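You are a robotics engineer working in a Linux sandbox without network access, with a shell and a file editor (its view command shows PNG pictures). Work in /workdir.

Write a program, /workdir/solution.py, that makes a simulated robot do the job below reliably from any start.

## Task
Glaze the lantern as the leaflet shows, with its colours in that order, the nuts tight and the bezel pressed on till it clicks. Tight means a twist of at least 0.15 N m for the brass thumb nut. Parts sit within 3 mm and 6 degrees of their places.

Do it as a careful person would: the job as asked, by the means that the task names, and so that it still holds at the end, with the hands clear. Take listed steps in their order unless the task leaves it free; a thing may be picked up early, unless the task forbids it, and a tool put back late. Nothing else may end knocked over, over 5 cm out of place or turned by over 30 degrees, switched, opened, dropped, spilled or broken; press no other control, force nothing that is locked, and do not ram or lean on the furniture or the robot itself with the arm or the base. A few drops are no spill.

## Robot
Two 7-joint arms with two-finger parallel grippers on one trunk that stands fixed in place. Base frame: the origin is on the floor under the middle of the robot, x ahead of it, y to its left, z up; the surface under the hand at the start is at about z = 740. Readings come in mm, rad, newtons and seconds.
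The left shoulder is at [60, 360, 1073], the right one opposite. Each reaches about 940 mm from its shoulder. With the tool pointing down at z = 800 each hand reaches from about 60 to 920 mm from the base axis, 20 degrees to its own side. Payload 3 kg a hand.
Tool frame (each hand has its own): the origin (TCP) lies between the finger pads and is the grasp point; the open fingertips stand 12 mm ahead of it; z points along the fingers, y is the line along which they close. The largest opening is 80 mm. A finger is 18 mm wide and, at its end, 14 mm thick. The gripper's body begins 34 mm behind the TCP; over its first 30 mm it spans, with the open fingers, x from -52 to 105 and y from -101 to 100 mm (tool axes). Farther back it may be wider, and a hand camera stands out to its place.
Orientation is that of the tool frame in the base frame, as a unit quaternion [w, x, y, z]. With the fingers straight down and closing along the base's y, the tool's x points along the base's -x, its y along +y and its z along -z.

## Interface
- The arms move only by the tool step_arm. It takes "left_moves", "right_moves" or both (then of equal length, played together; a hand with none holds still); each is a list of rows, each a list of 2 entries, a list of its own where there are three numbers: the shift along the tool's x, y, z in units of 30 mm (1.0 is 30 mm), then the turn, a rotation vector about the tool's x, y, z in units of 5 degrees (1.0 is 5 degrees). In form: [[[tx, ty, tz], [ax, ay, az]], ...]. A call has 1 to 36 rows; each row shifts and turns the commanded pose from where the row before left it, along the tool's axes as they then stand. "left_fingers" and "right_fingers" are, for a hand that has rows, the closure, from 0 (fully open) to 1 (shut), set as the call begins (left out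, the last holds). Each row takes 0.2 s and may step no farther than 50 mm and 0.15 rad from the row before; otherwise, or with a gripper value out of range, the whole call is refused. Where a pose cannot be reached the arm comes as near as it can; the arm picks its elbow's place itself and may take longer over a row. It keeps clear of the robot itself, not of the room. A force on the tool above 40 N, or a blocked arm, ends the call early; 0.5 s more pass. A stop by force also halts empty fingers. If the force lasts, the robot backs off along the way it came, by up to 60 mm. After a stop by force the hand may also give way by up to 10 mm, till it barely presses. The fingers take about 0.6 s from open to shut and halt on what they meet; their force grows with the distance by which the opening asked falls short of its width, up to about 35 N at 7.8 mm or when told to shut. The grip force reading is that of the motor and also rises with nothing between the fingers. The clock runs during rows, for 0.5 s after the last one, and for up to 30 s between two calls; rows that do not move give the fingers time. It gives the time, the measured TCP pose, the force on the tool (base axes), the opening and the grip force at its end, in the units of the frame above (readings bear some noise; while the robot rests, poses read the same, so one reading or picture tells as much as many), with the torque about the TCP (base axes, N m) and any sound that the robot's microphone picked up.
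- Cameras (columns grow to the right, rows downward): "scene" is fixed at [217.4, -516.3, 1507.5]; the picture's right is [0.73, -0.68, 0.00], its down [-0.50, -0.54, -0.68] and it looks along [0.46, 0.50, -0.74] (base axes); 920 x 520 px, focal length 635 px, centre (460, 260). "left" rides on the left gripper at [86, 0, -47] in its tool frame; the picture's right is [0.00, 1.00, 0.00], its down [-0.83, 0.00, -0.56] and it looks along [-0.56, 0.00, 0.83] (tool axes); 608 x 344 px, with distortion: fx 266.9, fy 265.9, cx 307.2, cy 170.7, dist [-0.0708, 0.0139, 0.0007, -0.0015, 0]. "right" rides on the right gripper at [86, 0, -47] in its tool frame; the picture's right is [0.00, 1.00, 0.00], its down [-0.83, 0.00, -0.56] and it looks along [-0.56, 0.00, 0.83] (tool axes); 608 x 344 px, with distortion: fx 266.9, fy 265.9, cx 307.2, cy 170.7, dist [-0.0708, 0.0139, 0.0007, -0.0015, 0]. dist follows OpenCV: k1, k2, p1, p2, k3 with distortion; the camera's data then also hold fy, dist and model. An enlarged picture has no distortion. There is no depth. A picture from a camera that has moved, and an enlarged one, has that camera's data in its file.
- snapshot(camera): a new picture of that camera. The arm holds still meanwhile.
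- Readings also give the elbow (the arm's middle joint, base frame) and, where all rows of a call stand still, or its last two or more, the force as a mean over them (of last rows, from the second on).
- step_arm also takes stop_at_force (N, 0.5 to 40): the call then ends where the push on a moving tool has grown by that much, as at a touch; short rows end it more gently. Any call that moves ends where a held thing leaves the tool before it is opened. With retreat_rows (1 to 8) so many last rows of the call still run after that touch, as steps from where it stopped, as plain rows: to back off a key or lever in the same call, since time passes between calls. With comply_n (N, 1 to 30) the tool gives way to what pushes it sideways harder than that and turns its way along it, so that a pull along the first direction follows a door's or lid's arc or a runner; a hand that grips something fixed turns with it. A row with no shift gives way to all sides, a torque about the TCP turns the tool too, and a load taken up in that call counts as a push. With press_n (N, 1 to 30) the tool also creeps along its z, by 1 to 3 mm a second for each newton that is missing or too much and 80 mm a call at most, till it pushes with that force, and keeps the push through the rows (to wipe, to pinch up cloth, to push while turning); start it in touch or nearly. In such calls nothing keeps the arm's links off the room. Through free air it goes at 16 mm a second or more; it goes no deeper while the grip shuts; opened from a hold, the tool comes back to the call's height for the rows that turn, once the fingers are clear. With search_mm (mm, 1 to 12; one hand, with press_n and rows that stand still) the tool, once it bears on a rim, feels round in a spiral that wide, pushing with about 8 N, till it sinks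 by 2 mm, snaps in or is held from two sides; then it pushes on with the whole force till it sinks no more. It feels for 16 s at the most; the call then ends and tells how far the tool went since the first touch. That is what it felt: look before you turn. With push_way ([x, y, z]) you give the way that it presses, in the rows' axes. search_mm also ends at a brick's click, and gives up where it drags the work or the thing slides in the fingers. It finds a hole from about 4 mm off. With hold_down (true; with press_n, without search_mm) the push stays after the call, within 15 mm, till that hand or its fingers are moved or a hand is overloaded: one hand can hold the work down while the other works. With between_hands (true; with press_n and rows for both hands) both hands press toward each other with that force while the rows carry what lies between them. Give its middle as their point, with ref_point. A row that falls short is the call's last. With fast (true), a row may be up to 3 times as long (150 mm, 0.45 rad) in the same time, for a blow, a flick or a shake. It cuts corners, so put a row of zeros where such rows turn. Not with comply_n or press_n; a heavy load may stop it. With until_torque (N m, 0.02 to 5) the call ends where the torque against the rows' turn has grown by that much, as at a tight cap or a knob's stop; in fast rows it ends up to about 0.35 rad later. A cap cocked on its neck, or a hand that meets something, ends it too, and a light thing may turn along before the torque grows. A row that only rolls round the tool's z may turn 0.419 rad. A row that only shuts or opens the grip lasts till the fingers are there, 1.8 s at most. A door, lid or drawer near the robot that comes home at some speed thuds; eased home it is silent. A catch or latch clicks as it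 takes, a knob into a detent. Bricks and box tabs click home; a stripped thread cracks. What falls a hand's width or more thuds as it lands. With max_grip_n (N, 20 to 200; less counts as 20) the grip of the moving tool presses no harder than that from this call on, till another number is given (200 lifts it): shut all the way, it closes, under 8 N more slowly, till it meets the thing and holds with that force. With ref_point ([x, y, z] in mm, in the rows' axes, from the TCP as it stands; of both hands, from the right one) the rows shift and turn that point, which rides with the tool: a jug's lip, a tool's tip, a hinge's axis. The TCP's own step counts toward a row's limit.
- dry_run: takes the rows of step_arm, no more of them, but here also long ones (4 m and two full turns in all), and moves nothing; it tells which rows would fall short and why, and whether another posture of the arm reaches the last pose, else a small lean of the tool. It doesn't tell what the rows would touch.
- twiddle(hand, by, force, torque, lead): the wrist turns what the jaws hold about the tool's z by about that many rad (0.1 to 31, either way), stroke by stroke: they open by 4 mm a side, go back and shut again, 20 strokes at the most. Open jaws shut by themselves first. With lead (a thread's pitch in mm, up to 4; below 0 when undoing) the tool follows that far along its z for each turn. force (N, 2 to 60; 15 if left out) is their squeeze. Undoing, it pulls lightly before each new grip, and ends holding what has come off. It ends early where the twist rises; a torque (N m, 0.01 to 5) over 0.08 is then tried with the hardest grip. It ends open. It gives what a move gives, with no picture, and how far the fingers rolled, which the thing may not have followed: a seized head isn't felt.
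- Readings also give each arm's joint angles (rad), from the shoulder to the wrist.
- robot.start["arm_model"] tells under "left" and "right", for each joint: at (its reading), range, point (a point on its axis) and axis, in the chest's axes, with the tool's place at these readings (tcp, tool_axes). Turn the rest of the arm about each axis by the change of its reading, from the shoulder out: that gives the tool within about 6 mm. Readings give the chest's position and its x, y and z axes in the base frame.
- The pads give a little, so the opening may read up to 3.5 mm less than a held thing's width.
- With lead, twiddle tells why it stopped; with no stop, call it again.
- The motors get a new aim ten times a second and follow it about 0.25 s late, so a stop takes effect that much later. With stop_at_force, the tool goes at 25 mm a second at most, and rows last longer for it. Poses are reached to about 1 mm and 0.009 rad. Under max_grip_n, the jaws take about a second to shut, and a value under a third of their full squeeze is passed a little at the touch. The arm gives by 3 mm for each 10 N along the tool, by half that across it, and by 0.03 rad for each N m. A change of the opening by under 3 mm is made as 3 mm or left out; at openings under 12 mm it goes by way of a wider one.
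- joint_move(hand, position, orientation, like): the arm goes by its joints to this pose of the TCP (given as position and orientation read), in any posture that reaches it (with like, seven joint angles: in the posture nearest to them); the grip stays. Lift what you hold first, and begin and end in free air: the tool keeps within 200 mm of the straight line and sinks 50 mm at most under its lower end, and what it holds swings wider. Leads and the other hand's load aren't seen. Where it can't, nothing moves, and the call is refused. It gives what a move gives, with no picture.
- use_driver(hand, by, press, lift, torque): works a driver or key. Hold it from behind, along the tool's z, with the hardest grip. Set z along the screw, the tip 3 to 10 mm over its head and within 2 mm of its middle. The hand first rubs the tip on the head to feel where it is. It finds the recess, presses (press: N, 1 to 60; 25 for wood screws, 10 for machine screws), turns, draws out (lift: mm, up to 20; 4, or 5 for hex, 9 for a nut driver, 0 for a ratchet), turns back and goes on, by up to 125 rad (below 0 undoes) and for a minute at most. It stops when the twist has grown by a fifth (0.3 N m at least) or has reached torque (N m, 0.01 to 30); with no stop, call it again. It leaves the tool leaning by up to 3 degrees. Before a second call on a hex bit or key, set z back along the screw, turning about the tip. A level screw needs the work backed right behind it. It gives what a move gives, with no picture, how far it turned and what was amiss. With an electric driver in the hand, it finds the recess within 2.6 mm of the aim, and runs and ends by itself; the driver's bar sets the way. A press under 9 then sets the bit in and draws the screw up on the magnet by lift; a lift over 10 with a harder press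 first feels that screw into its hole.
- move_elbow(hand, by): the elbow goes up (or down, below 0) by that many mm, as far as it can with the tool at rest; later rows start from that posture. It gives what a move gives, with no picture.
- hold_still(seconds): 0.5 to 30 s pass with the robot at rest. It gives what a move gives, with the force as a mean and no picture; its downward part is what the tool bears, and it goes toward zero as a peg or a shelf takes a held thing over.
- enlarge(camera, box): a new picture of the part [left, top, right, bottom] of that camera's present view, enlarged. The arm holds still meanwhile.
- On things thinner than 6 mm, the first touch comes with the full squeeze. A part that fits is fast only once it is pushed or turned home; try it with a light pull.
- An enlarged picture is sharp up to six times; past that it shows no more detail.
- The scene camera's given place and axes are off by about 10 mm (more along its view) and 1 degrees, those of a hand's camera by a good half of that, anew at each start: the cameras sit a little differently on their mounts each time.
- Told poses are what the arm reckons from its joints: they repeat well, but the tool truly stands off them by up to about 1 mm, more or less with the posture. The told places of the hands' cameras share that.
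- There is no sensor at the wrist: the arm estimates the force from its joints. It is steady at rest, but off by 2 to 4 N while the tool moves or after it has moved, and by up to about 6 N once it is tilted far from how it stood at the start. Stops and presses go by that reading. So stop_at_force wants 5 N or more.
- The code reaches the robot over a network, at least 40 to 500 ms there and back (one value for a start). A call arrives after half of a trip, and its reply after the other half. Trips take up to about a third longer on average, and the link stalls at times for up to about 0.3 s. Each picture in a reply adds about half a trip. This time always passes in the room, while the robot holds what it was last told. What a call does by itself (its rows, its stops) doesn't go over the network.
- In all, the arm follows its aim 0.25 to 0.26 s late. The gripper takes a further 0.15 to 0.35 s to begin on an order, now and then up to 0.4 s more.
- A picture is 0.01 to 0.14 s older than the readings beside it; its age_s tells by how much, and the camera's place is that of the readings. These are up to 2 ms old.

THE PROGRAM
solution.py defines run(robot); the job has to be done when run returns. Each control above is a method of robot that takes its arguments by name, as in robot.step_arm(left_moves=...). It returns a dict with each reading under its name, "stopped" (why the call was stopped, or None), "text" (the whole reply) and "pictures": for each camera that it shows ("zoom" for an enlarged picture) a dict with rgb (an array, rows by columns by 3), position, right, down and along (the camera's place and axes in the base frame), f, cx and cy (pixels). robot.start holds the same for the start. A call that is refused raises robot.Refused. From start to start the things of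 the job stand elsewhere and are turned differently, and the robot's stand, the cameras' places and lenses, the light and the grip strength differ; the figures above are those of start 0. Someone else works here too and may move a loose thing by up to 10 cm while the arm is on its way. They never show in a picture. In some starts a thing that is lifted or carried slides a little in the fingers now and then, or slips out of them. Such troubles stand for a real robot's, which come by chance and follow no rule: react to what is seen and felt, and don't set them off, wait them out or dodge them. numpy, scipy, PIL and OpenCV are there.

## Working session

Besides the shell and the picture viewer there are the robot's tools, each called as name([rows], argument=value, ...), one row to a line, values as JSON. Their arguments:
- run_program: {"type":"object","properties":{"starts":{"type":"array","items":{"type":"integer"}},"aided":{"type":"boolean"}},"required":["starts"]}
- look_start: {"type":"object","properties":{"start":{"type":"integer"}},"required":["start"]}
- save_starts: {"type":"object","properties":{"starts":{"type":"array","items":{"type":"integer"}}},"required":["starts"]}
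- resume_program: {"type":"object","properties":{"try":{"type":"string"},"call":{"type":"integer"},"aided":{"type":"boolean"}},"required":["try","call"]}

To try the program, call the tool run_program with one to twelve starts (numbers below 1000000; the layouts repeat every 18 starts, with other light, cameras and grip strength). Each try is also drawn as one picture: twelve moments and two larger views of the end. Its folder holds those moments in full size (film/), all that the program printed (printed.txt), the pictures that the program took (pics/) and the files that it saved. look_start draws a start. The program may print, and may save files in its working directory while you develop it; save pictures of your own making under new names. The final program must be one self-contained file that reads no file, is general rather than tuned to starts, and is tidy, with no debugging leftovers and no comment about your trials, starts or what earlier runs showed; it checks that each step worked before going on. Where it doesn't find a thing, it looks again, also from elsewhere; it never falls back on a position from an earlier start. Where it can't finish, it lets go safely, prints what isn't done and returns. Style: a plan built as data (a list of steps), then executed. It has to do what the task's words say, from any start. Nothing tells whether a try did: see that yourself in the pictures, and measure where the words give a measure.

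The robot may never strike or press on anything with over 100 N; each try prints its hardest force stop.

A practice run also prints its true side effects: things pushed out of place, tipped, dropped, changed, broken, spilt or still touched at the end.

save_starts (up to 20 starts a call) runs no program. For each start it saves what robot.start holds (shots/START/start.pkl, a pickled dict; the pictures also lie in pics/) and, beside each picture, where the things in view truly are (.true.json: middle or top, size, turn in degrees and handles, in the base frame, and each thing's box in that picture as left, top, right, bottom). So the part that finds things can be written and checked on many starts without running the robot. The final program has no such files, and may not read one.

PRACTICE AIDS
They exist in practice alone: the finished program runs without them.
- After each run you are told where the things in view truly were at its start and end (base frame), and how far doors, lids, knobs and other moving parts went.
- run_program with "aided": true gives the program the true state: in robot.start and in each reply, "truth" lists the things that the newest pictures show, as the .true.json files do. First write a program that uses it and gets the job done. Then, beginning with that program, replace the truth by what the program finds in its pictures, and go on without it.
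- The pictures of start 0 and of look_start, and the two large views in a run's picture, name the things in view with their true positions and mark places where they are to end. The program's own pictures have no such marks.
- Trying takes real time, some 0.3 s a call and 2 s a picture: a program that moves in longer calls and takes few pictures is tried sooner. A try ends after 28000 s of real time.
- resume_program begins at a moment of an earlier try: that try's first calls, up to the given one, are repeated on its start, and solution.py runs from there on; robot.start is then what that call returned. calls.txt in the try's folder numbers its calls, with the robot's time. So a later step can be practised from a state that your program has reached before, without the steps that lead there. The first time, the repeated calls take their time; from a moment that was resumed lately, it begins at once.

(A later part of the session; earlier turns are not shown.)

run_program(starts=[1008,1009,1010,1013,1016,1018,1019,1020,1021,1022,1023,1025], aided=false)

```text
start 1008: the program ran to its end; ended at 1667 s after 739 calls; force stops 0; side effects: none; picture: runs/034_start1008/film.png
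truly, at the start (base frame, mm): battery candle middle [750.0, 200.0, 805.0], turned 0.0 degrees; glass chimney middle [842.0, 180.0, 807.0], turned 0.0 degrees; orange lantern pane middle [670.0, 205.0, 795.0], turned -90.0 degrees; leaded frieze middle [670.0, -405.0, 775.0], turned -90.0 degrees; green lantern pane middle [670.0, 25.0, 795.0], turned -90.0 degrees; leaded frieze middle [670.0, -225.0, 775.0], turned -90.0 degrees; blue lantern pane middle [670.0, 115.0, 795.0], turned -90.0 degrees; leaded frieze middle [670.0, -315.0, 775.0], turned -90.0 degrees; orange lantern pane middle [605.0, 115.0, 795.0], turned -90.0 degrees; leaded frieze middle [605.0, -315.0, 775.0], turned -90.0 degrees; green lantern pane middle [605.0, 205.0, 795.0], turned -90.0 degrees; leaded frieze middle [605.0, -405.0, 775.0], turned -90.0 degrees; blue lantern pane middle [605.0, 25.0, 795.0], turned -90.0 degrees; leaded frieze middle [605.0, -225.0, 775.0], turned -90.0 degrees; lantern roof middle [798.0, -345.0, 779.0], turned -90.0 degrees; red glass roundel middle [750.0, 100.0, 780.0], turned 0.0 degrees
truly, at the end (base frame, mm): battery candle middle [771.0, -101.0, 819.0], turned -1.0 degrees; glass chimney middle [772.0, -101.0, 821.0], turned -1.0 degrees; orange lantern pane middle [710.0, -100.0, 809.0], turned -91.0 degrees; green lantern pane middle [740.0, -153.0, 809.0], turned -31.0 degrees; leaded frieze middle [800.0, -153.0, 859.0], turned -151.0 degrees; blue lantern pane middle [800.0, -154.0, 809.0], turned -151.0 degrees; orange lantern pane middle [831.0, -102.0, 809.0], turned -91.0 degrees; green lantern pane middle [802.0, -49.0, 809.0], turned 149.0 degrees; leaded frieze middle [740.0, -153.0, 859.0], turned -31.0 degrees; blue lantern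 pane middle [741.0, -48.0, 809.0], turned -151.0 degrees; lantern roof middle [771.0, -101.0, 895.0], turned -90.0 degrees; red glass roundel middle [770.0, -101.0, 914.0], turned 30.0 degrees; brass thumb nut middle [711.0, -65.0, 887.0], turned 62.0 degrees; brass thumb nut middle [832.0, -67.0, 887.0], turned 0.0 degrees; brass thumb nut middle [770.0, -171.0, 887.0], turned 54.0 degrees; brass bezel middle [771.0, -101.0, 910.0], turned -15.0 degrees
The lantern is glazed.

start 1009: the program ran to its end; ended at 1244 s after 737 calls; force stops 0; side effects: none; picture: runs/034_start1009/film.png
truly, at the start (base frame, mm): battery candle middle [750.0, 200.0, 805.0], turned 0.0 degrees; glass chimney middle [842.0, 180.0, 807.0], turned 0.0 degrees; orange lantern pane middle [670.0, 205.0, 795.0], turned -90.0 degrees; leaded frieze middle [670.0, -405.0, 775.0], turned -90.0 degrees; green lantern pane middle [670.0, 25.0, 795.0], turned -90.0 degrees; leaded frieze middle [670.0, -225.0, 775.0], turned -90.0 degrees; blue lantern pane middle [670.0, 115.0, 795.0], turned -90.0 degrees; leaded frieze middle [670.0, -315.0, 775.0], turned -90.0 degrees; orange lantern pane middle [605.0, 115.0, 795.0], turned -90.0 degrees; leaded frieze middle [605.0, -315.0, 775.0], turned -90.0 degrees; green lantern pane middle [605.0, 205.0, 795.0], turned -90.0 degrees; leaded frieze middle [605.0, -405.0, 775.0], turned -90.0 degrees; blue lantern pane middle [605.0, 25.0, 795.0], turned -90.0 degrees; leaded frieze middle [605.0, -225.0, 775.0], turned -90.0 degrees; lantern roof middle [798.0, -345.0, 779.0], turned -90.0 degrees; red glass roundel middle [750.0, 100.0, 780.0], turned 0.0 degrees
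truly, at the end (base frame, mm): battery candle middle [771.0, -100.0, 819.0], turned 0.0 degrees; glass chimney middle [771.0, -100.0, 821.0], turned 29.0 degrees; orange lantern pane middle [710.0, -99.0, 809.0], turned -91.0 degrees; green lantern pane middle [740.0, -152.0, 809.0], turned -30.0 degrees; leaded frieze middle [801.0, -153.0, 859.0], turned -151.0 degrees; blue lantern pane middle [741.0, -47.0, 809.0], turned -151.0 degrees; leaded frieze middle [740.0, -152.0, 859.0], turned -31.0 degrees; orange lantern pane middle [832.0, -102.0, 809.0], turned -91.0 degrees; green lantern pane middle [802.0, -48.0, 809.0], turned 150.0 degrees; blue lantern pane middle [801.0, -153.0, 809.0], turned -151.0 degrees; lantern roof middle [771.0, -101.0, 895.0], turned -90.0 degrees; red glass roundel middle [771.0, -100.0, 914.0], turned 0.0 degrees; brass thumb nut middle [711.0, -64.0, 887.0], turned 52.0 degrees; brass thumb nut middle [832.0, -66.0, 887.0], turned 7.0 degrees; brass thumb nut middle [770.0, -170.0, 887.0], turned 53.0 degrees; brass bezel middle [771.0, -101.0, 910.0], turned -15.0 degrees
The lantern is glazed.

start 1010: the program ran to its end; ended at 1548 s after 739 calls; force stops 0; side effects: none; picture: runs/034_start1010/film.png
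truly, at the start (base frame, mm): battery candle middle [750.0, 150.0, 805.0], turned 0.0 degrees; glass chimney middle [842.0, 130.0, 807.0], turned 0.0 degrees; orange lantern pane middle [670.0, 155.0, 795.0], turned -90.0 degrees; leaded frieze middle [670.0, -455.0, 775.0], turned -90.0 degrees; green lantern pane middle [670.0, -25.0, 795.0], turned -90.0 degrees; leaded frieze middle [670.0, -275.0, 775.0], turned -90.0 degrees; blue lantern pane middle [670.0, 65.0, 795.0], turned -90.0 degrees; leaded frieze middle [670.0, -365.0, 775.0], turned -90.0 degrees; orange lantern pane middle [605.0, 65.0, 795.0], turned -90.0 degrees; leaded frieze middle [605.0, -365.0, 775.0], turned -90.0 degrees; green lantern pane middle [605.0, 155.0, 795.0], turned -90.0 degrees; leaded frieze middle [605.0, -455.0, 775.0], turned -90.0 degrees; blue lantern pane middle [605.0, -25.0, 795.0], turned -90.0 degrees; leaded frieze middle [605.0, -275.0, 775.0], turned -90.0 degrees; lantern roof middle [798.0, -395.0, 779.0], turned -90.0 degrees; red glass roundel middle [750.0, 50.0, 780.0], turned 0.0 degrees
truly, at the end (base frame, mm): battery candle middle [770.0, -150.0, 819.0], turned 1.0 degrees; glass chimney middle [769.0, -150.0, 821.0], turned 16.0 degrees; orange lantern pane middle [829.0, -149.0, 809.0], turned -89.0 degrees; green lantern pane middle [798.0, -97.0, 809.0], turned -29.0 degrees; leaded frieze middle [800.0, -202.0, 859.0], turned -149.0 degrees; blue lantern pane middle [738.0, -98.0, 809.0], turned -149.0 degrees; orange lantern pane middle [709.0, -150.0, 809.0], turned -89.0 degrees; leaded frieze middle [739.0, -203.0, 859.0], turned 151.0 degrees; green lantern pane middle [739.0, -202.0, 809.0], turned -29.0 degrees; blue lantern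 pane middle [800.0, -202.0, 809.0], turned -149.0 degrees; lantern roof middle [769.0, -150.0, 895.0], turned -89.0 degrees; red glass roundel middle [769.0, -151.0, 914.0], turned 1.0 degrees; brass thumb nut middle [770.0, -220.0, 887.0], turned 2.0 degrees; brass thumb nut middle [708.0, -115.0, 887.0], turned 141.0 degrees; brass thumb nut middle [829.0, -114.0, 887.0], turned -26.0 degrees; brass bezel middle [769.0, -150.0, 910.0], turned 1.0 degrees
The lantern is glazed.

start 1013: the program ran to its end; ended at 1515 s after 730 calls; force stops 0; side effects: none; picture: runs/034_start1013/film.png
truly, at the start (base frame, mm): battery candle middle [750.0, 100.0, 805.0], turned 0.0 degrees; glass chimney middle [842.0, 80.0, 807.0], turned 0.0 degrees; orange lantern pane middle [670.0, 105.0, 795.0], turned -90.0 degrees; leaded frieze middle [670.0, -505.0, 775.0], turned -90.0 degrees; green lantern pane middle [670.0, -75.0, 795.0], turned -90.0 degrees; leaded frieze middle [670.0, -325.0, 775.0], turned -90.0 degrees; blue lantern pane middle [670.0, 15.0, 795.0], turned -90.0 degrees; leaded frieze middle [670.0, -415.0, 775.0], turned -90.0 degrees; orange lantern pane middle [605.0, 15.0, 795.0], turned -90.0 degrees; leaded frieze middle [605.0, -415.0, 775.0], turned -90.0 degrees; green lantern pane middle [605.0, 105.0, 795.0], turned -90.0 degrees; leaded frieze middle [605.0, -505.0, 775.0], turned -90.0 degrees; blue lantern pane middle [605.0, -75.0, 795.0], turned -90.0 degrees; leaded frieze middle [605.0, -325.0, 775.0], turned -90.0 degrees; lantern roof middle [798.0, -445.0, 779.0], turned -90.0 degrees; red glass roundel middle [750.0, 0.0, 780.0], turned 0.0 degrees
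truly, at the end (base frame, mm): battery candle middle [771.0, -200.0, 819.0], turned -15.0 degrees; glass chimney middle [770.0, -199.0, 821.0], turned 30.0 degrees; orange lantern pane middle [710.0, -200.0, 809.0], turned 91.0 degrees; leaded frieze middle [741.0, -252.0, 859.0], turned 151.0 degrees; green lantern pane middle [741.0, -252.0, 809.0], turned -29.0 degrees; leaded frieze middle [831.0, -199.0, 859.0], turned -90.0 degrees; blue lantern pane middle [801.0, -252.0, 809.0], turned -149.0 degrees; leaded frieze middle [801.0, -252.0, 859.0], turned -150.0 degrees; orange lantern pane middle [831.0, -199.0, 809.0], turned 90.0 degrees; green lantern pane middle [800.0, -147.0, 809.0], turned -30.0 degrees; leaded frieze middle [710.0, -200.0, 859.0], turned -90.0 degrees; blue lantern pane middle [740.0, -147.0, 809.0], turned -149.0 degrees; leaded frieze middle [800.0, -147.0, 859.0], turned -30.0 degrees; lantern roof middle [770.0, -200.0, 895.0], turned -89.0 degrees; red glass roundel middle [771.0, -199.0, 914.0], turned -16.0 degrees; brass thumb nut middle [709.0, -165.0, 887.0], turned 66.0 degrees
The lantern is glazed.

start 1016: the program ran to its end; ended at 1599 s after 731 calls; force stops 0; side effects: none; picture: runs/034_start1016/film.png
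truly, at the start (base frame, mm): battery candle middle [750.0, 50.0, 805.0], turned 0.0 degrees; glass chimney middle [842.0, 30.0, 807.0], turned 0.0 degrees; orange lantern pane middle [670.0, 55.0, 795.0], turned -90.0 degrees; leaded frieze middle [670.0, -555.0, 775.0], turned -90.0 degrees; green lantern pane middle [670.0, -125.0, 795.0], turned -90.0 degrees; leaded frieze middle [670.0, -375.0, 775.0], turned -90.0 degrees; blue lantern pane middle [670.0, -35.0, 795.0], turned -90.0 degrees; leaded frieze middle [670.0, -465.0, 775.0], turned -90.0 degrees; orange lantern pane middle [605.0, -35.0, 795.0], turned -90.0 degrees; leaded frieze middle [605.0, -465.0, 775.0], turned -90.0 degrees; green lantern pane middle [605.0, 55.0, 795.0], turned -90.0 degrees; leaded frieze middle [605.0, -555.0, 775.0], turned -90.0 degrees; blue lantern pane middle [605.0, -125.0, 795.0], turned -90.0 degrees; leaded frieze middle [605.0, -375.0, 775.0], turned -90.0 degrees; lantern roof middle [798.0, -495.0, 779.0], turned -90.0 degrees; red glass roundel middle [750.0, -50.0, 780.0], turned 0.0 degrees
truly, at the end (base frame, mm): battery candle middle [772.0, -252.0, 819.0], turned 1.0 degrees; glass chimney middle [771.0, -252.0, 821.0], turned 30.0 degrees; orange lantern pane middle [710.0, -251.0, 809.0], turned 90.0 degrees; leaded frieze middle [711.0, -251.0, 859.0], turned -90.0 degrees; green lantern pane middle [741.0, -304.0, 809.0], turned -31.0 degrees; blue lantern pane middle [802.0, -303.0, 809.0], turned -150.0 degrees; orange lantern pane middle [832.0, -251.0, 809.0], turned 90.0 degrees; green lantern pane middle [802.0, -199.0, 809.0], turned -30.0 degrees; leaded frieze middle [741.0, -304.0, 859.0], turned 150.0 degrees; blue lantern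 pane middle [741.0, -199.0, 809.0], turned -150.0 degrees; lantern roof middle [772.0, -252.0, 895.0], turned -90.0 degrees; red glass roundel middle [773.0, -252.0, 914.0], turned -15.0 degrees; brass thumb nut middle [771.0, -321.0, 887.0], turned -11.0 degrees; brass thumb nut middle [711.0, -216.0, 887.0], turned -41.0 degrees; brass thumb nut middle [832.0, -216.0, 887.0], turned 7.0 degrees; brass bezel middle [772.0, -252.0, 910.0], turned 26.0 degrees
The lantern is glazed.

start 1018: the program ran to its end; ended at 1753 s after 904 calls; force stops 6, the hardest at 42 N; side effects: none; picture: runs/034_start1018/film.png
truly, at the start (base frame, mm): battery candle middle [750.0, 100.0, 805.0], turned 0.0 degrees; glass chimney middle [842.0, 80.0, 807.0], turned 0.0 degrees; orange lantern pane middle [670.0, 105.0, 795.0], turned -90.0 degrees; leaded frieze middle [670.0, -505.0, 775.0], turned -90.0 degrees; green lantern pane middle [670.0, -75.0, 795.0], turned -90.0 degrees; leaded frieze middle [670.0, -325.0, 775.0], turned -90.0 degrees; blue lantern pane middle [670.0, 15.0, 795.0], turned -90.0 degrees; leaded frieze middle [670.0, -415.0, 775.0], turned -90.0 degrees; orange lantern pane middle [605.0, 15.0, 795.0], turned -90.0 degrees; leaded frieze middle [605.0, -415.0, 775.0], turned -90.0 degrees; green lantern pane middle [605.0, 105.0, 795.0], turned -90.0 degrees; leaded frieze middle [605.0, -505.0, 775.0], turned -90.0 degrees; blue lantern pane middle [605.0, -75.0, 795.0], turned -90.0 degrees; leaded frieze middle [605.0, -325.0, 775.0], turned -90.0 degrees; lantern roof middle [798.0, -445.0, 779.0], turned -90.0 degrees; red glass roundel middle [750.0, 0.0, 780.0], turned 0.0 degrees
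truly, at the end (base frame, mm): battery candle middle [770.0, -200.0, 819.0], turned -15.0 degrees; glass chimney middle [769.0, -200.0, 821.0], turned 30.0 degrees; orange lantern pane middle [830.0, -199.0, 809.0], turned 90.0 degrees; leaded frieze middle [709.0, -200.0, 859.0], turned -90.0 degrees; green lantern pane middle [740.0, -252.0, 809.0], turned -30.0 degrees; blue lantern pane middle [739.0, -148.0, 809.0], turned -150.0 degrees; leaded frieze middle [800.0, -252.0, 859.0], turned -150.0 degrees; orange lantern pane middle [709.0, -200.0, 809.0], turned 90.0 degrees; green lantern pane middle [799.0, -147.0, 809.0], turned -30.0 degrees; leaded frieze middle [739.0, -252.0, 859.0], turned 150.0 degrees; blue lantern pane middle [800.0, -252.0, 809.0], turned -150.0 degrees; lantern roof middle [769.0, -199.0, 895.0], turned -90.0 degrees; red glass roundel middle [768.0, -199.0, 914.0], turned -16.0 degrees; brass thumb nut middle [770.0, -270.0, 887.0], turned 151.0 degrees; brass thumb nut middle [830.0, -164.0, 887.0], turned 27.0 degrees; brass thumb nut middle [709.0, -165.0, 887.0], turned -69.0 degrees
The lantern is glazed.

start 1019: the program ran to its end; ended at 1328 s after 751 calls; force stops 0; side effects: none; picture: runs/034_start1019/film.png
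truly, at the start (base frame, mm): battery candle middle [750.0, 250.0, 805.0], turned 0.0 degrees; glass chimney middle [842.0, 230.0, 807.0], turned 0.0 degrees; orange lantern pane middle [670.0, 255.0, 795.0], turned -90.0 degrees; leaded frieze middle [670.0, -355.0, 775.0], turned -90.0 degrees; green lantern pane middle [670.0, 75.0, 795.0], turned -90.0 degrees; leaded frieze middle [670.0, -175.0, 775.0], turned -90.0 degrees; blue lantern pane middle [670.0, 165.0, 795.0], turned -90.0 degrees; leaded frieze middle [670.0, -265.0, 775.0], turned -90.0 degrees; orange lantern pane middle [605.0, 165.0, 795.0], turned -90.0 degrees; leaded frieze middle [605.0, -265.0, 775.0], turned -90.0 degrees; green lantern pane middle [605.0, 255.0, 795.0], turned -90.0 degrees; leaded frieze middle [605.0, -355.0, 775.0], turned -90.0 degrees; blue lantern pane middle [605.0, 75.0, 795.0], turned -90.0 degrees; leaded frieze middle [605.0, -175.0, 775.0], turned -90.0 degrees; lantern roof middle [798.0, -295.0, 779.0], turned -90.0 degrees; red glass roundel middle [750.0, 150.0, 780.0], turned 0.0 degrees
truly, at the end (base frame, mm): battery candle middle [771.0, -51.0, 819.0], turned 29.0 degrees; glass chimney middle [771.0, -52.0, 821.0], turned 14.0 degrees; orange lantern pane middle [710.0, -50.0, 809.0], turned -91.0 degrees; green lantern pane middle [739.0, -103.0, 809.0], turned -31.0 degrees; leaded frieze middle [800.0, -104.0, 859.0], turned -151.0 degrees; blue lantern pane middle [741.0, 2.0, 809.0], turned 29.0 degrees; orange lantern pane middle [831.0, -52.0, 809.0], turned -91.0 degrees; green lantern pane middle [802.0, 1.0, 809.0], turned -31.0 degrees; blue lantern pane middle [800.0, -104.0, 809.0], turned -151.0 degrees; leaded frieze middle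 [802.0, 1.0, 859.0], turned -31.0 degrees; lantern roof middle [771.0, -51.0, 895.0], turned -91.0 degrees; red glass roundel middle [770.0, -50.0, 914.0], turned 0.0 degrees; brass thumb nut middle [711.0, -15.0, 887.0], turned 51.0 degrees; brass thumb nut middle [769.0, -121.0, 887.0], turned 70.0 degrees; brass thumb nut middle [832.0, -17.0, 887.0], turned -32.0 degrees; brass bezel middle [771.0, -51.0, 910.0], turned -27.0 degrees
The lantern is glazed.

start 1020: the program ran to its end; ended at 1183 s after 671 calls; force stops 0; side effects: none; picture: runs/034_start1020/film.png
truly, at the start (base frame, mm): battery candle middle [750.0, 250.0, 805.0], turned 0.0 degrees; glass chimney middle [842.0, 230.0, 807.0], turned 0.0 degrees; orange lantern pane middle [670.0, 255.0, 795.0], turned -90.0 degrees; leaded frieze middle [670.0, -355.0, 775.0], turned -90.0 degrees; green lantern pane middle [670.0, 75.0, 795.0], turned -90.0 degrees; leaded frieze middle [670.0, -175.0, 775.0], turned -90.0 degrees; blue lantern pane middle [670.0, 165.0, 795.0], turned -90.0 degrees; leaded frieze middle [670.0, -265.0, 775.0], turned -90.0 degrees; orange lantern pane middle [605.0, 165.0, 795.0], turned -90.0 degrees; leaded frieze middle [605.0, -265.0, 775.0], turned -90.0 degrees; green lantern pane middle [605.0, 255.0, 795.0], turned -90.0 degrees; leaded frieze middle [605.0, -355.0, 775.0], turned -90.0 degrees; blue lantern pane middle [605.0, 75.0, 795.0], turned -90.0 degrees; leaded frieze middle [605.0, -175.0, 775.0], turned -90.0 degrees; lantern roof middle [798.0, -295.0, 779.0], turned -90.0 degrees; red glass roundel middle [750.0, 150.0, 780.0], turned 0.0 degrees
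truly, at the end (base frame, mm): battery candle middle [771.0, -50.0, 819.0], turned 30.0 degrees; glass chimney middle [771.0, -50.0, 821.0], turned 16.0 degrees; orange lantern pane middle [709.0, -50.0, 809.0], turned -90.0 degrees; leaded frieze middle [670.0, -355.0, 775.0], turned -90.0 degrees; green lantern pane middle [733.0, -67.0, 801.0], turned 11.0 degrees; leaded frieze middle [670.0, -175.0, 775.0], turned -90.0 degrees; blue lantern pane middle [740.0, 2.0, 809.0], turned 30.0 degrees; leaded frieze middle [670.0, -265.0, 775.0], turned -90.0 degrees; orange lantern pane middle [831.0, -50.0, 809.0], turned -90.0 degrees; leaded frieze middle [605.0, -264.0, 775.0], turned -90.0 degrees; green lantern pane middle [741.0, -103.0, 863.0], turned -30.0 degrees; leaded frieze middle [605.0, -356.0, 775.0], turned -90.0 degrees; blue lantern pane middle [801.0, -102.0, 809.0], turned -149.0 degrees; leaded frieze middle [605.0, -175.0, 775.0], turned -90.0 degrees; lantern roof middle [798.0, -295.0, 779.0], turned -90.0 degrees; red glass roundel middle [750.0, 150.0, 780.0], turned 0.0 degrees
Stopped: no green pane was found that can be brought to its seat. Not fitted: green pane, green pane, frieze, frieze, frieze, frieze, frieze, frieze, roof, nut, nut, nut, roundel, bezel.

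start 1021: the program ran to its end; ended at 1470 s after 908 calls; force stops 0; side effects: none; picture: runs/034_start1021/film.png
truly, at the start (base frame, mm): battery candle middle [800.0, 250.0, 805.0], turned 0.0 degrees; glass chimney middle [892.0, 230.0, 807.0], turned 0.0 degrees; orange lantern pane middle [720.0, 255.0, 795.0], turned -90.0 degrees; leaded frieze middle [720.0, -355.0, 775.0], turned -90.0 degrees; green lantern pane middle [720.0, 75.0, 795.0], turned -90.0 degrees; leaded frieze middle [720.0, -175.0, 775.0], turned -90.0 degrees; blue lantern pane middle [720.0, 165.0, 795.0], turned -90.0 degrees; leaded frieze middle [720.0, -265.0, 775.0], turned -90.0 degrees; orange lantern pane middle [655.0, 165.0, 795.0], turned -90.0 degrees; leaded frieze middle [655.0, -265.0, 775.0], turned -90.0 degrees; green lantern pane middle [655.0, 255.0, 795.0], turned -90.0 degrees; leaded frieze middle [655.0, -355.0, 775.0], turned -90.0 degrees; blue lantern pane middle [655.0, 75.0, 795.0], turned -90.0 degrees; leaded frieze middle [655.0, -175.0, 775.0], turned -90.0 degrees; lantern roof middle [848.0, -295.0, 779.0], turned -90.0 degrees; red glass roundel middle [800.0, 150.0, 780.0], turned 0.0 degrees
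truly, at the end (base frame, mm): battery candle middle [788.0, -69.0, 819.0], turned -1.0 degrees; glass chimney middle [787.0, -69.0, 821.0], turned -16.0 degrees; orange lantern pane middle [727.0, -69.0, 809.0], turned -90.0 degrees; leaded frieze middle [848.0, -70.0, 859.0], turned -91.0 degrees; green lantern pane middle [756.0, -121.0, 809.0], turned -31.0 degrees; leaded frieze middle [758.0, -16.0, 859.0], turned -151.0 degrees; blue lantern pane middle [757.0, -17.0, 809.0], turned 29.0 degrees; leaded frieze middle [757.0, -121.0, 859.0], turned -31.0 degrees; orange lantern pane middle [848.0, -70.0, 809.0], turned -91.0 degrees; leaded frieze middle [819.0, -17.0, 859.0], turned -31.0 degrees; green lantern pane middle [818.0, -17.0, 809.0], turned -31.0 degrees; blue lantern pane middle [817.0, -122.0, 809.0], turned -150.0 degrees; leaded frieze middle [817.0, -122.0, 859.0], turned -150.0 degrees; lantern roof middle [787.0, -70.0, 895.0], turned -91.0 degrees; red glass roundel middle [787.0, -69.0, 914.0], turned 29.0 degrees; brass thumb nut middle [787.0, -139.0, 887.0], turned 149.0 degrees
The lantern is glazed.

start 1022: the program ran to its end; ended at 153 s after 60 calls; force stops 0; side effects: none; picture: runs/034_start1022/film.png
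truly, at the start (base frame, mm): battery candle middle [750.0, 250.0, 805.0], turned 0.0 degrees; glass chimney middle [842.0, 230.0, 807.0], turned 0.0 degrees; orange lantern pane middle [670.0, 255.0, 795.0], turned -90.0 degrees; leaded frieze middle [670.0, -355.0, 775.0], turned -90.0 degrees; green lantern pane middle [670.0, 75.0, 795.0], turned -90.0 degrees; leaded frieze middle [670.0, -175.0, 775.0], turned -90.0 degrees; blue lantern pane middle [670.0, 165.0, 795.0], turned -90.0 degrees; leaded frieze middle [670.0, -265.0, 775.0], turned -90.0 degrees; orange lantern pane middle [605.0, 165.0, 795.0], turned -90.0 degrees; leaded frieze middle [605.0, -265.0, 775.0], turned -90.0 degrees; green lantern pane middle [605.0, 255.0, 795.0], turned -90.0 degrees; leaded frieze middle [605.0, -355.0, 775.0], turned -90.0 degrees; blue lantern pane middle [605.0, 75.0, 795.0], turned -90.0 degrees; leaded frieze middle [605.0, -175.0, 775.0], turned -90.0 degrees; lantern roof middle [798.0, -295.0, 779.0], turned -90.0 degrees; red glass roundel middle [750.0, 150.0, 780.0], turned 0.0 degrees
truly, at the end (base frame, mm): battery candle middle [698.0, 217.0, 786.0], turned -56.0 degrees; glass chimney middle [842.0, 230.0, 807.0], turned 0.0 degrees; orange lantern pane middle [670.0, 255.0, 795.0], turned -90.0 degrees; leaded frieze middle [670.0, -355.0, 775.0], turned -90.0 degrees; green lantern pane middle [670.0, 75.0, 795.0], turned -90.0 degrees; leaded frieze middle [670.0, -175.0, 775.0], turned -90.0 degrees; blue lantern pane middle [670.0, 164.0, 795.0], turned -90.0 degrees; leaded frieze middle [670.0, -265.0, 775.0], turned -90.0 degrees; orange lantern pane middle [605.0, 165.0, 795.0], turned -90.0 degrees; leaded frieze middle [605.0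, -265.0, 775.0], turned -90.0 degrees; green lantern pane middle [605.0, 255.0, 795.0], turned -90.0 degrees; leaded frieze middle [605.0, -355.0, 775.0], turned -90.0 degrees; blue lantern pane middle [605.0, 75.0, 795.0], turned -90.0 degrees; leaded frieze middle [605.0, -175.0, 775.0], turned -90.0 degrees; lantern roof middle [798.0, -295.0, 779.0], turned -90.0 degrees; red glass roundel middle [750.0, 150.0, 780.0], turned 0.0 degrees
Stopped: no candle was found that can be brought to its seat. Not fitted: candle, chimney, orange pane, green pane, blue pane, orange pane, green pane, blue pane, frieze, frieze, frieze, frieze, frieze, frieze, roof, nut, nut, nut, roundel, bezel.

start 1023: the program ran to its end; ended at 399 s after 124 calls; force stops 0; side effects: none; picture: runs/034_start1023/film.png
truly, at the start (base frame, mm): battery candle middle [750.0, 150.0, 805.0], turned 0.0 degrees; glass chimney middle [842.0, 130.0, 807.0], turned 0.0 degrees; orange lantern pane middle [670.0, 155.0, 795.0], turned -90.0 degrees; leaded frieze middle [670.0, -455.0, 775.0], turned -90.0 degrees; green lantern pane middle [670.0, -25.0, 795.0], turned -90.0 degrees; leaded frieze middle [670.0, -275.0, 775.0], turned -90.0 degrees; blue lantern pane middle [670.0, 65.0, 795.0], turned -90.0 degrees; leaded frieze middle [670.0, -365.0, 775.0], turned -90.0 degrees; orange lantern pane middle [605.0, 65.0, 795.0], turned -90.0 degrees; leaded frieze middle [605.0, -365.0, 775.0], turned -90.0 degrees; green lantern pane middle [605.0, 155.0, 795.0], turned -90.0 degrees; leaded frieze middle [605.0, -455.0, 775.0], turned -90.0 degrees; blue lantern pane middle [605.0, -25.0, 795.0], turned -90.0 degrees; leaded frieze middle [605.0, -275.0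, 775.0], turned -90.0 degrees; lantern roof middle [798.0, -395.0, 779.0], turned -90.0 degrees; red glass roundel middle [750.0, 50.0, 780.0], turned 0.0 degrees
truly, at the end (base frame, mm): battery candle middle [771.0, -149.0, 819.0], turned 0.0 degrees; glass chimney middle [925.0, 160.0, 766.0], turned 166.0 degrees; orange lantern pane middle [670.0, 155.0, 795.0], turned -90.0 degrees; leaded frieze middle [670.0, -455.0, 775.0], turned -90.0 degrees; green lantern pane middle [670.0, -25.0, 795.0], turned -90.0 degrees; leaded frieze middle [670.0, -275.0, 775.0], turned -90.0 degrees; blue lantern pane middle [670.0, 65.0, 795.0], turned -90.0 degrees; leaded frieze middle [670.0, -365.0, 775.0], turned -90.0 degrees; orange lantern pane middle [605.0, 65.0, 795.0], turned -90.0 degrees; leaded frieze middle [605.0, -365.0, 775.0], turned -90.0 degrees; green lantern pane middle [605.0, 155.0, 795.0], turned -90.0 degrees; leaded frieze middle [605.0, -455.0, 775.0], turned -90.0 degrees; blue lantern pane middle [605.0, -25.0, 795.0], turned -90.0 degrees; leaded frieze middle [605.0, -275.0, 775.0], turned -90.0 degrees; lantern roof middle [798.0, -395.0, 779.0], turned -90.0 degrees; red glass roundel middle [750.0, 50.0, 780.0], turned 0.0 degrees
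Stopped: no chimney was found that can be brought to its seat. Not fitted: chimney, orange pane, green pane, blue pane, orange pane, green pane, blue pane, frieze, frieze, frieze, frieze, frieze, frieze, roof, nut, nut, nut, roundel, bezel.

start 1025: the program ran to its end; ended at 1420 s after 760 calls; force stops 0; side effects: none; picture: runs/034_start1025/film.png
truly, at the start (base frame, mm): battery candle middle [750.0, 250.0, 805.0], turned 0.0 degrees; glass chimney middle [842.0, 230.0, 807.0], turned 0.0 degrees; orange lantern pane middle [670.0, 255.0, 795.0], turned -90.0 degrees; leaded frieze middle [670.0, -355.0, 775.0], turned -90.0 degrees; green lantern pane middle [670.0, 75.0, 795.0], turned -90.0 degrees; leaded frieze middle [670.0, -175.0, 775.0], turned -90.0 degrees; blue lantern pane middle [670.0, 165.0, 795.0], turned -90.0 degrees; leaded frieze middle [670.0, -265.0, 775.0], turned -90.0 degrees; orange lantern pane middle [605.0, 165.0, 795.0], turned -90.0 degrees; leaded frieze middle [605.0, -265.0, 775.0], turned -90.0 degrees; green lantern pane middle [605.0, 255.0, 795.0], turned -90.0 degrees; leaded frieze middle [605.0, -355.0, 775.0], turned -90.0 degrees; blue lantern pane middle [605.0, 75.0, 795.0], turned -90.0 degrees; leaded frieze middle [605.0, -175.0, 775.0], turned -90.0 degrees; lantern roof middle [798.0, -295.0, 779.0], turned -90.0 degrees; red glass roundel middle [750.0, 150.0, 780.0], turned 0.0 degrees
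truly, at the end (base frame, mm): battery candle middle [771.0, -50.0, 819.0], turned 29.0 degrees; glass chimney middle [771.0, -50.0, 821.0], turned 14.0 degrees; orange lantern pane middle [711.0, -49.0, 809.0], turned -90.0 degrees; green lantern pane middle [741.0, -102.0, 809.0], turned -31.0 degrees; leaded frieze middle [801.0, -102.0, 859.0], turned -150.0 degrees; blue lantern pane middle [742.0, 3.0, 809.0], turned 29.0 degrees; leaded frieze middle [711.0, -49.0, 859.0], turned -91.0 degrees; orange lantern pane middle [832.0, -50.0, 809.0], turned -91.0 degrees; leaded frieze middle [742.0, 4.0, 859.0], turned -150.0 degrees; green lantern pane middle [803.0, 2.0, 809.0], turned -30.0 degrees; blue lantern pane middle [801.0, -102.0, 809.0], turned -150.0 degrees; leaded frieze middle [803.0, 2.0, 859.0], turned -31.0 degrees; lantern roof middle [772.0, -50.0, 895.0], turned -90.0 degrees; red glass roundel middle [772.0, -50.0, 914.0], turned -1.0 degrees; brass thumb nut middle [711.0, -14.0, 887.0], turned 57.0 degrees; brass thumb nut middle [771.0, -120.0, 887.0], turned 78.0 degrees
The lantern is glazed.
```

```bash
cd /workdir; for s in 1020 1022 1023 1018; do echo $s; ls runs/034_start$s runs/034_start$s/pics | head -14 | tr '\n' ' '; ls runs/034_start$s/pics | wc -l; done; cat runs/034_start1022/calls.txt | tr '\n' ';'; cat runs/034_start1022/pics/$(ls runs/034_start1022/pics | grep json | tail -1); sed -n 135,260p dev/s5_grasp.py
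```

```text
1020
runs/034_start1020: calls.txt film film.png pics printed.txt solution.py  runs/034_start1020/pics: 000_left.json 000_left.png 000_right.json 000_right.png 000_scene.json 456
1022
runs/034_start1022: calls.txt film film.png pics printed.txt solution.py  runs/034_start1022/pics: 000_left.json 000_left.png 000_right.json 000_right.png 000_scene.json 54
1023
runs/034_start1023: calls.txt film film.png pics printed.txt solution.py  runs/034_start1023/pics: 000_left.json 000_left.png 000_right.json 000_right.png 000_scene.json 102
1018
runs/034_start1018: calls.txt film film.png pics printed.txt solution.py  runs/034_start1018/pics: 000_left.json 000_left.png 000_right.json 000_right.png 000_scene.json 332
1 2.2 s step_arm;2 4.0 s step_arm;3 4.2 s enlarge;4 13.1 s step_arm;5 13.2 s enlarge;6 16.4 s step_arm;7 16.6 s enlarge;8 16.8 s enlarge;9 20.2 s step_arm;10 20.4 s enlarge;11 23.4 s step_arm;12 24.5 s move_elbow;13 24.7 s enlarge;14 30.9 s step_arm;15 34.9 s step_arm;16 35.1 s enlarge;17 38.3 s step_arm;18 38.5 s enlarge;19 38.7 s enlarge;20 42.1 s step_arm;21 42.2 s enlarge;22 45.4 s step_arm;23 46.6 s move_elbow;24 46.8 s enlarge;25 55.3 s step_arm;26 55.5 s enlarge;27 57.8 s step_arm;28 58.0 s enlarge;29 60.4 s step_arm;30 60.5 s enlarge;31 63.5 s step_arm;32 66.5 s step_arm;33 66.7 s enlarge;34 69.1 s step_arm;35 69.2 s enlarge;36 71.6 s step_arm;37 71.8 s enlarge;38 104.9 s step_arm;39 105.2 s enlarge;40 106.4 s step_arm;41 108.1 s step_arm;42 109.8 s step_arm;43 111.1 s step_arm;44 113.0 s step_arm;45 114.2 s step_arm;46 115.9 s step_arm;47 118.6 s step_arm;48 121.9 s step_arm;49 122.1 s enlarge;50 124.5 s step_arm;51 124.6 s enlarge;52 127.0 s step_arm;53 127.2 s enlarge;54 137.2 s step_arm;55 137.3 s enlarge;56 141.1 s step_arm;57 141.3 s enlarge;58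 145.1 s step_arm;59 145.3 s enlarge;60 152.4 s step_arm;{"position": [612.1, 114.8, 982.6], "right": [-0.7357, 0.6773, 0.001], "down": [0.5622, 0.6097, 0.5588], "along": [0.3779, 0.4116, -0.8294], "f": 832.2, "cx": 304.1, "cy": 173.5, "age_s": 0.023}    leans = [(0, tilt) for tilt in range(-STEEPEST, STEEPEST + 1, 10)] + [(-12, 0), (12, 0), (-12, 10), (12, 10)]
    for (hold, point, turn, side), (askew, tilt) in itertools.product(grips, leans):
        start = thing.pose @ spin(turn)
        tool = attitude(heading(start) + side + askew, tilt, carry(start, point)) @ pose((0, 0, -5))
        yield abs(askew), hold, turn, tool


def edge_grasps(thing):
    """Grasps by two opposite edges of a plate, near a third one, with a corner of the pads reaching across it."""
    _, width, height = np.ptp(np.vstack(thing.kind.bodies), axis=0)
    for end, turn, tilt, inset in itertools.product(range(0, 360, 90), (0, 180), range(-90, 91, 5), (-4, 2, 8, 20)):
        across, along = (height, width) if end % 180 else (width, height)
        hold, way = replace(thing.kind.holds[1], width=across, play=min(6, (79 - across) / 2), sink=3), np.sign(tilt)
        start = thing.pose @ spin(turn) @ pose((0, 0, height / 2), (end, 0, 0))
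        yield 0, hold, turn, start @ attitude(0, tilt, (5 * way, 0, along / 2 - inset)) @ pose((9 * way, 0, -FINGERTIP))


def bite(thing, tool):
    """How many square mm of a plate's edge lie on a finger's pad."""
    _, width, height = np.ptp(np.vstack(thing.kind.bodies), axis=0)
    grasp, levels = inverse(tool) @ thing.pose, (-1, 0, 1)
    lengthwise = abs(grasp[1, 2]) > .7
    edge = block(levels, np.arange(width) - width / 2, (0,)) if lengthwise else block(levels, (0,), np.arange(height))
    x, _, z = carry(grasp, edge).T
    return np.sum((np.abs(x) < 9) & (np.abs(z) < FINGERTIP))


def any_grasps(arm, thing, obstacles):
    """Ways to take a thing however it lies. Where the fingers would meet something, they stay a little higher."""
    for cost, hold, turn, tool in (edge_grasps if thing.kind in PLATES else round_grasps)(thing):
        if tool_tilt(tool) > STEEPEST + 1:
            continue
        cost += max(arm.strain(tool), arm.strain(raised(tool, 100))) + .25 * tool_tilt(tool)
        lift = obstacles.lift(carry(tool, arm_points(hold.width + 2 * hold.play))) if cost < np.inf else np.inf
        if lift > 4.5 + hold.sink:
            continue
        if thing.kind in PLATES:
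            area = bite(thing, raised(tool, lift - .8 * hold.sink))
            cost += 400 / area if area >= LEAST_BITE else np.inf
        else:
            cost += 2 * lift
        if cost < np.inf:
            grasp = inverse(thing.pose @ spin(turn)) @ raised(tool, lift)
            yield Transfer(cost, arm, thing, hold, grasp, Stance(cost, turn, lift))


def ways_in(arms, thing, obstacles, seat, entry):
    """Transfers that bring a plate from however it lies straight to its seat; the easiest first."""
    ways = []
    for arm in arms:
        for way in any_grasps(arm, thing, obstacles):
            if tool_tilt(way.grasp) < 81 and abs(way.grasp[2, 1]) < .1:
                hand, tool = arm_points(way.hold.width + way.hold.release), way.pick_pose()
                sunk = way.grasp @ inverse(tool) @ raised(tool, -ROOM)
                placing = best_stance(arm, sunk, seat, 180, entry + 20, hand, obstacles, way.hold.drop)
                ways += [replace(way, cost=way.cost + placing.cost, placing=placing)] if placing.cost < np.inf else []
    return iter(sorted(ways, key=lambda each: each.cost))


def ways_to(arms, thing, goals, obstacles):
    """Transfers that set a thing down at one of the goals, each a cost and a pose; the easiest first."""
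    ways = []
    for arm in arms:
        for way, (cost, goal) in itertools.product(any_grasps(arm, thing, obstacles), goals):
            tool = goal @ way.grasp
            if tool_tilt(tool) < STEEPEST + 1 and abs(tool[2, 1]) < .1:
                cost += way.cost + max(arm.strain(tool), arm.strain(raised(tool, 100))) + .25 * tool_tilt(tool)
                ways += [replace(way, cost=cost, goal=goal)] if cost < np.inf else []
    for way in sorted(ways, key=lambda each: each.cost):
        hand = carry(way.goal @ way.grasp, arm_points(way.hold.width + way.hold.release))
        lift = obstacles.lift(np.vstack([hand, carry(raised(way.goal, 2), thing.kind.bodies[0])]))
        if lift < 4 + way.hold.sink:
            yield replace(way, goal=raised(way.goal, lift))


def ways_home(arms, thing, obstacles):
    """Transfers that set a round thing down at its home, a quarter turn nearer to upright.

    The thing may be let go while it still leans, as long as it is well short of tipping back.
    """
    tilt = max(thing.tilt() - 90, 0)
    width, _, height = np.ptp(thing.kind.bodies[0], axis=0)
    tipping = np.degrees(np.arctan2(height, width) if tilt else np.arctan2(width, height))
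    leans = range(0, int(.6 * tipping), 10) if thing.tilt() else [0]
    goals = [(.3 * lean, thing.kind.resting(thing.home, yaw, tilt + lean))
             for lean in leans for yaw in range(0, 360, 30)]
    return ways_to(arms, thing, goals, obstacles)


def ways_aside(arms, thing, obstacles, spots, ways_on):
    """Transfers that lay a toppled thing at one of the spots in such a way that there is a way on from there."""
    goals = []
    for spot, yaw in itertools.product(spots, range(0, 360, 60)):
        laid = replace(thing, pose=thing.kind.resting(spot, yaw, 90))
        onward = obstacles.lift(laid.corners() + (0, 0, 2)) == 0 and next(ways_on(arms, laid, obstacles), None)
        if onward:
            goals += [(onward.cost, laid.pose @ spin(turn)) for turn in range(0, 360, thing.kind.symmetry or 360)]
    return ways_to(arms, thing, goals, obstacles)
```

View /workdir/runs/034_start1020/film.png

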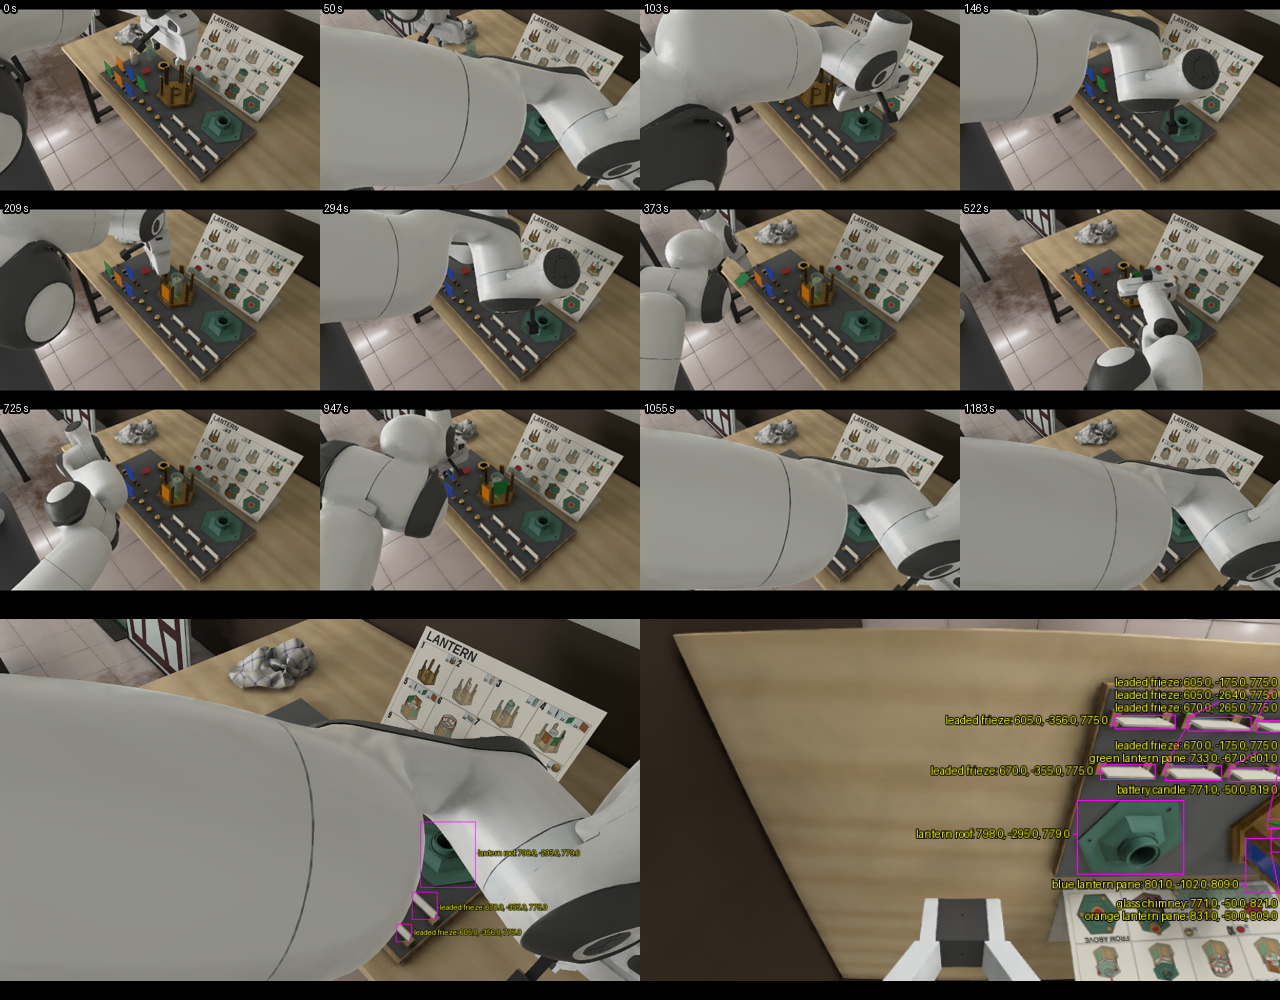

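```bash
cd /workdir && cat > dev/h1.py <<'E'
import sys, glob, cv2, numpy as np
run = sys.argv[1]; fs = sorted(f for f in glob.glob(f'/workdir/runs/{run}/pics/*.png') if '/000_' not in f)
if len(sys.argv) == 2: print([f.split('/')[-1][:-4] for f in fs]); sys.exit()
ims = []
for n in sys.argv[2:]:
    f = fs[int(n)]; im = cv2.resize(cv2.imread(f), (456, 258)); cv2.putText(im, f.split('/')[-1] + f' #{n}', (4, 14), 0, .5, (0, 255, 255)); ims.append(im)
while len(ims) % 3: ims.append(0 * ims[0])
cv2.imwrite(f'/tmp/h_{run[-4:]}.png', np.vstack([np.hstack(ims[i:i + 3]) for i in range(0, len(ims), 3)]))
E
python3 dev/h1.py 034_start1022; python3 dev/h1.py 034_start1023;  python3 dev/h1.py 034_start1020 | cut -c1-900; python3 dev/h1.py 034_start1022 17 18 19 20 21 22 23; python3 dev/h1.py 034_start1023 $(seq 20 31); python3 dev/h1.py 034_start1020 $(seq 32 43); sed -n 1,125p runs/034_start1020/calls.txt | tail -60 | tr '\n' ';'; echo; tail -75 runs/034_start1023/calls.txt | tr '\n' ';'
```

```text
['003_zoom', '006_zoom', '008_zoom', '009_zoom', '012_zoom', '015_zoom', '019_zoom', '022_zoom', '023_zoom', '025_zoom', '029_zoom', '032_zoom', '034_zoom', '037_zoom', '041_zoom', '043_zoom', '046_zoom', '049_zoom', '061_zoom', '063_zoom', '066_zoom', '069_zoom', '071_zoom', '074_zoom']
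['003_zoom', '007_zoom', '009_zoom', '010_zoom', '013_zoom', '016_zoom', '021_zoom', '024_zoom', '025_zoom', '028_zoom', '032_zoom', '035_zoom', '037_zoom', '040_zoom', '045_zoom', '048_zoom', '050_zoom', '053_zoom', '062_zoom', '063_zoom', '069_zoom', '070_zoom', '074_zoom', '086_zoom', '088_zoom', '090_zoom', '093_zoom', '095_zoom', '098_zoom', '100_zoom', '102_zoom', '107_zoom', '109_zoom', '111_zoom', '115_zoom', '117_zoom', '121_zoom', '123_zoom', '127_zoom', '129_zoom', '131_zoom', '135_zoom', '137_zoom', '139_zoom', '143_zoom', '145_zoom', '148_zoom', '151_zoom']
['003_zoom', '006_zoom', '008_zoom', '009_zoom', '012_zoom', '015_zoom', '019_zoom', '022_zoom', '023_zoom', '025_zoom', '029_zoom', '032_zoom', '034_zoom', '036_zoom', '040_zoom', '043_zoom', '045_zoom', '048_zoom', '057_zoom', '058_zoom', '064_zoom', '065_zoom', '067_zoom', '074_zoom', '075_zoom', '082_zoom', '083_zoom', '085_zoom', '093_zoom', '094_zoom', '101_zoom', '102_zoom', '106_zoom', '116_zoom', '117_zoom', '120_zoom', '121_zoom', '122_zoom', '124_zoom', '125_zoom', '126_zoom', '130_zoom', '132_zoom', '134_zoom', '138_zoom', '140_zoom', '142_zoom', '146_zoom', '148_zoom', '150_zoom', '152_zoom', '160_zoom', '161_zoom', '167_zoom', '168_zoom', '173_zoom', '174_zoom', '180_zoom', '181_zoom', '187_zoom', '188_zoom', '194_zoom', '195_zoom', '201_zoom', '202_zoom', '207_zoom', '208_zoom', '221_zoom', '223_zoom', '225_zoom', '228_zoom', '230_zoom', '232_zoom', '237_zoom', '246_zoom',
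66 138.4 s step_arm;67 138.5 s enlarge;68 138.6 s enlarge;69 142.9 s step_arm;70 142.9 s enlarge;71 144.0 s step_arm;72 145.6 s step_arm;73 146.8 s step_arm;74 147.9 s step_arm;75 151.3 s step_arm;76 152.8 s step_arm;77 152.8 s enlarge;78 152.9 s enlarge;79 155.1 s step_arm;80 161.0 s step_arm;81 162.1 s step_arm;82 163.7 s step_arm;83 163.9 s enlarge;84 164.0 s enlarge;85 172.3 s step_arm;86 175.5 s step_arm;87 175.6 s enlarge;88 176.6 s step_arm;89 178.2 s step_arm;90 179.4 s step_arm;91 180.5 s step_arm;92 183.4 s step_arm;93 184.6 s step_arm;94 186.1 s step_arm;95 190.4 s step_arm;96 190.4 s enlarge;97 190.5 s enlarge;98 196.5 s step_arm;99 196.6 s enlarge;100 196.7 s enlarge;101 196.8 s enlarge;102 200.7 s step_arm;103 200.8 s enlarge;104 200.9 s enlarge;105 201.0 s enlarge;106 206.0 s step_arm;107 209.1 s step_arm;108 209.1 s enlarge;109 211.4 s step_arm;110 211.4 s enlarge;111 213.7 s step_arm;112 213.8 s enlarge;113 219.0 s step_arm;114 222.6 s step_arm;115 222.7 s enlarge;116 224.9 s step_arm;117 224.9 s enlarge;118 227.2 s step_arm;119 227.2 s enlarge;120 232.2 s step_arm;121 235.2 s step_arm;122 235.3 s enlarge;123 237.6 s step_arm;124 237.6 s enlarge;125 239.8 s step_arm;
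50 137.3 s step_arm;51 138.8 s step_arm;52 140.6 s step_arm;53 140.9 s enlarge;54 141.4 s enlarge;55 146.3 s step_arm;56 148.9 s step_arm;57 149.2 s enlarge;58 150.7 s step_arm;59 152.5 s step_arm;60 154.5 s step_arm;61 155.9 s step_arm;62 158.0 s step_arm;63 159.7 s step_arm;64 161.5 s step_arm;65 165.3 s step_arm;66 166.8 s move_elbow;67 167.1 s enlarge;68 169.7 s step_arm;69 170.0 s enlarge;70 172.6 s step_arm;71 172.9 s enlarge;72 182.0 s step_arm;73 182.3 s enlarge;74 186.5 s step_arm;75 186.9 s enlarge;76 201.8 s step_arm;77 202.1 s enlarge;78 204.7 s step_arm;79 205.0 s enlarge;80 207.6 s step_arm;81 207.9 s enlarge;82 211.5 s step_arm;83 212.6 s move_elbow;84 215.3 s step_arm;85 215.6 s enlarge;86 218.2 s step_arm;87 218.5 s enlarge;88 221.1 s step_arm;89 221.4 s enlarge;90 241.1 s step_arm;91 245.0 s step_arm;92 245.3 s enlarge;93 249.5 s step_arm;94 249.8 s enlarge;95 254.3 s step_arm;96 256.8 s step_arm;97 257.1 s enlarge;98 261.4 s step_arm;99 261.7 s enlarge;100 292.8 s step_arm;101 296.8 s step_arm;102 297.1 s enlarge;103 299.7 s step_arm;104 300.1 s enlarge;105 302.7 s step_arm;106 303.0 s enlarge;107 306.7 s step_arm;108 309.6 s step_arm;109 309.9 s enlarge;110 312.5 s step_arm;111 312.8 s enlarge;112 315.4 s step_arm;113 315.7 s enlarge;114 344.8 s step_arm;115 348.9 s step_arm;116 349.2 s enlarge;117 353.4 s step_arm;118 353.7 s enlarge;119 358.1 s step_arm;120 360.6 s step_arm;121 360.9 s enlarge;122 365.1 s step_arm;123 365.4 s enlarge;124 399.2 s step_arm;
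```

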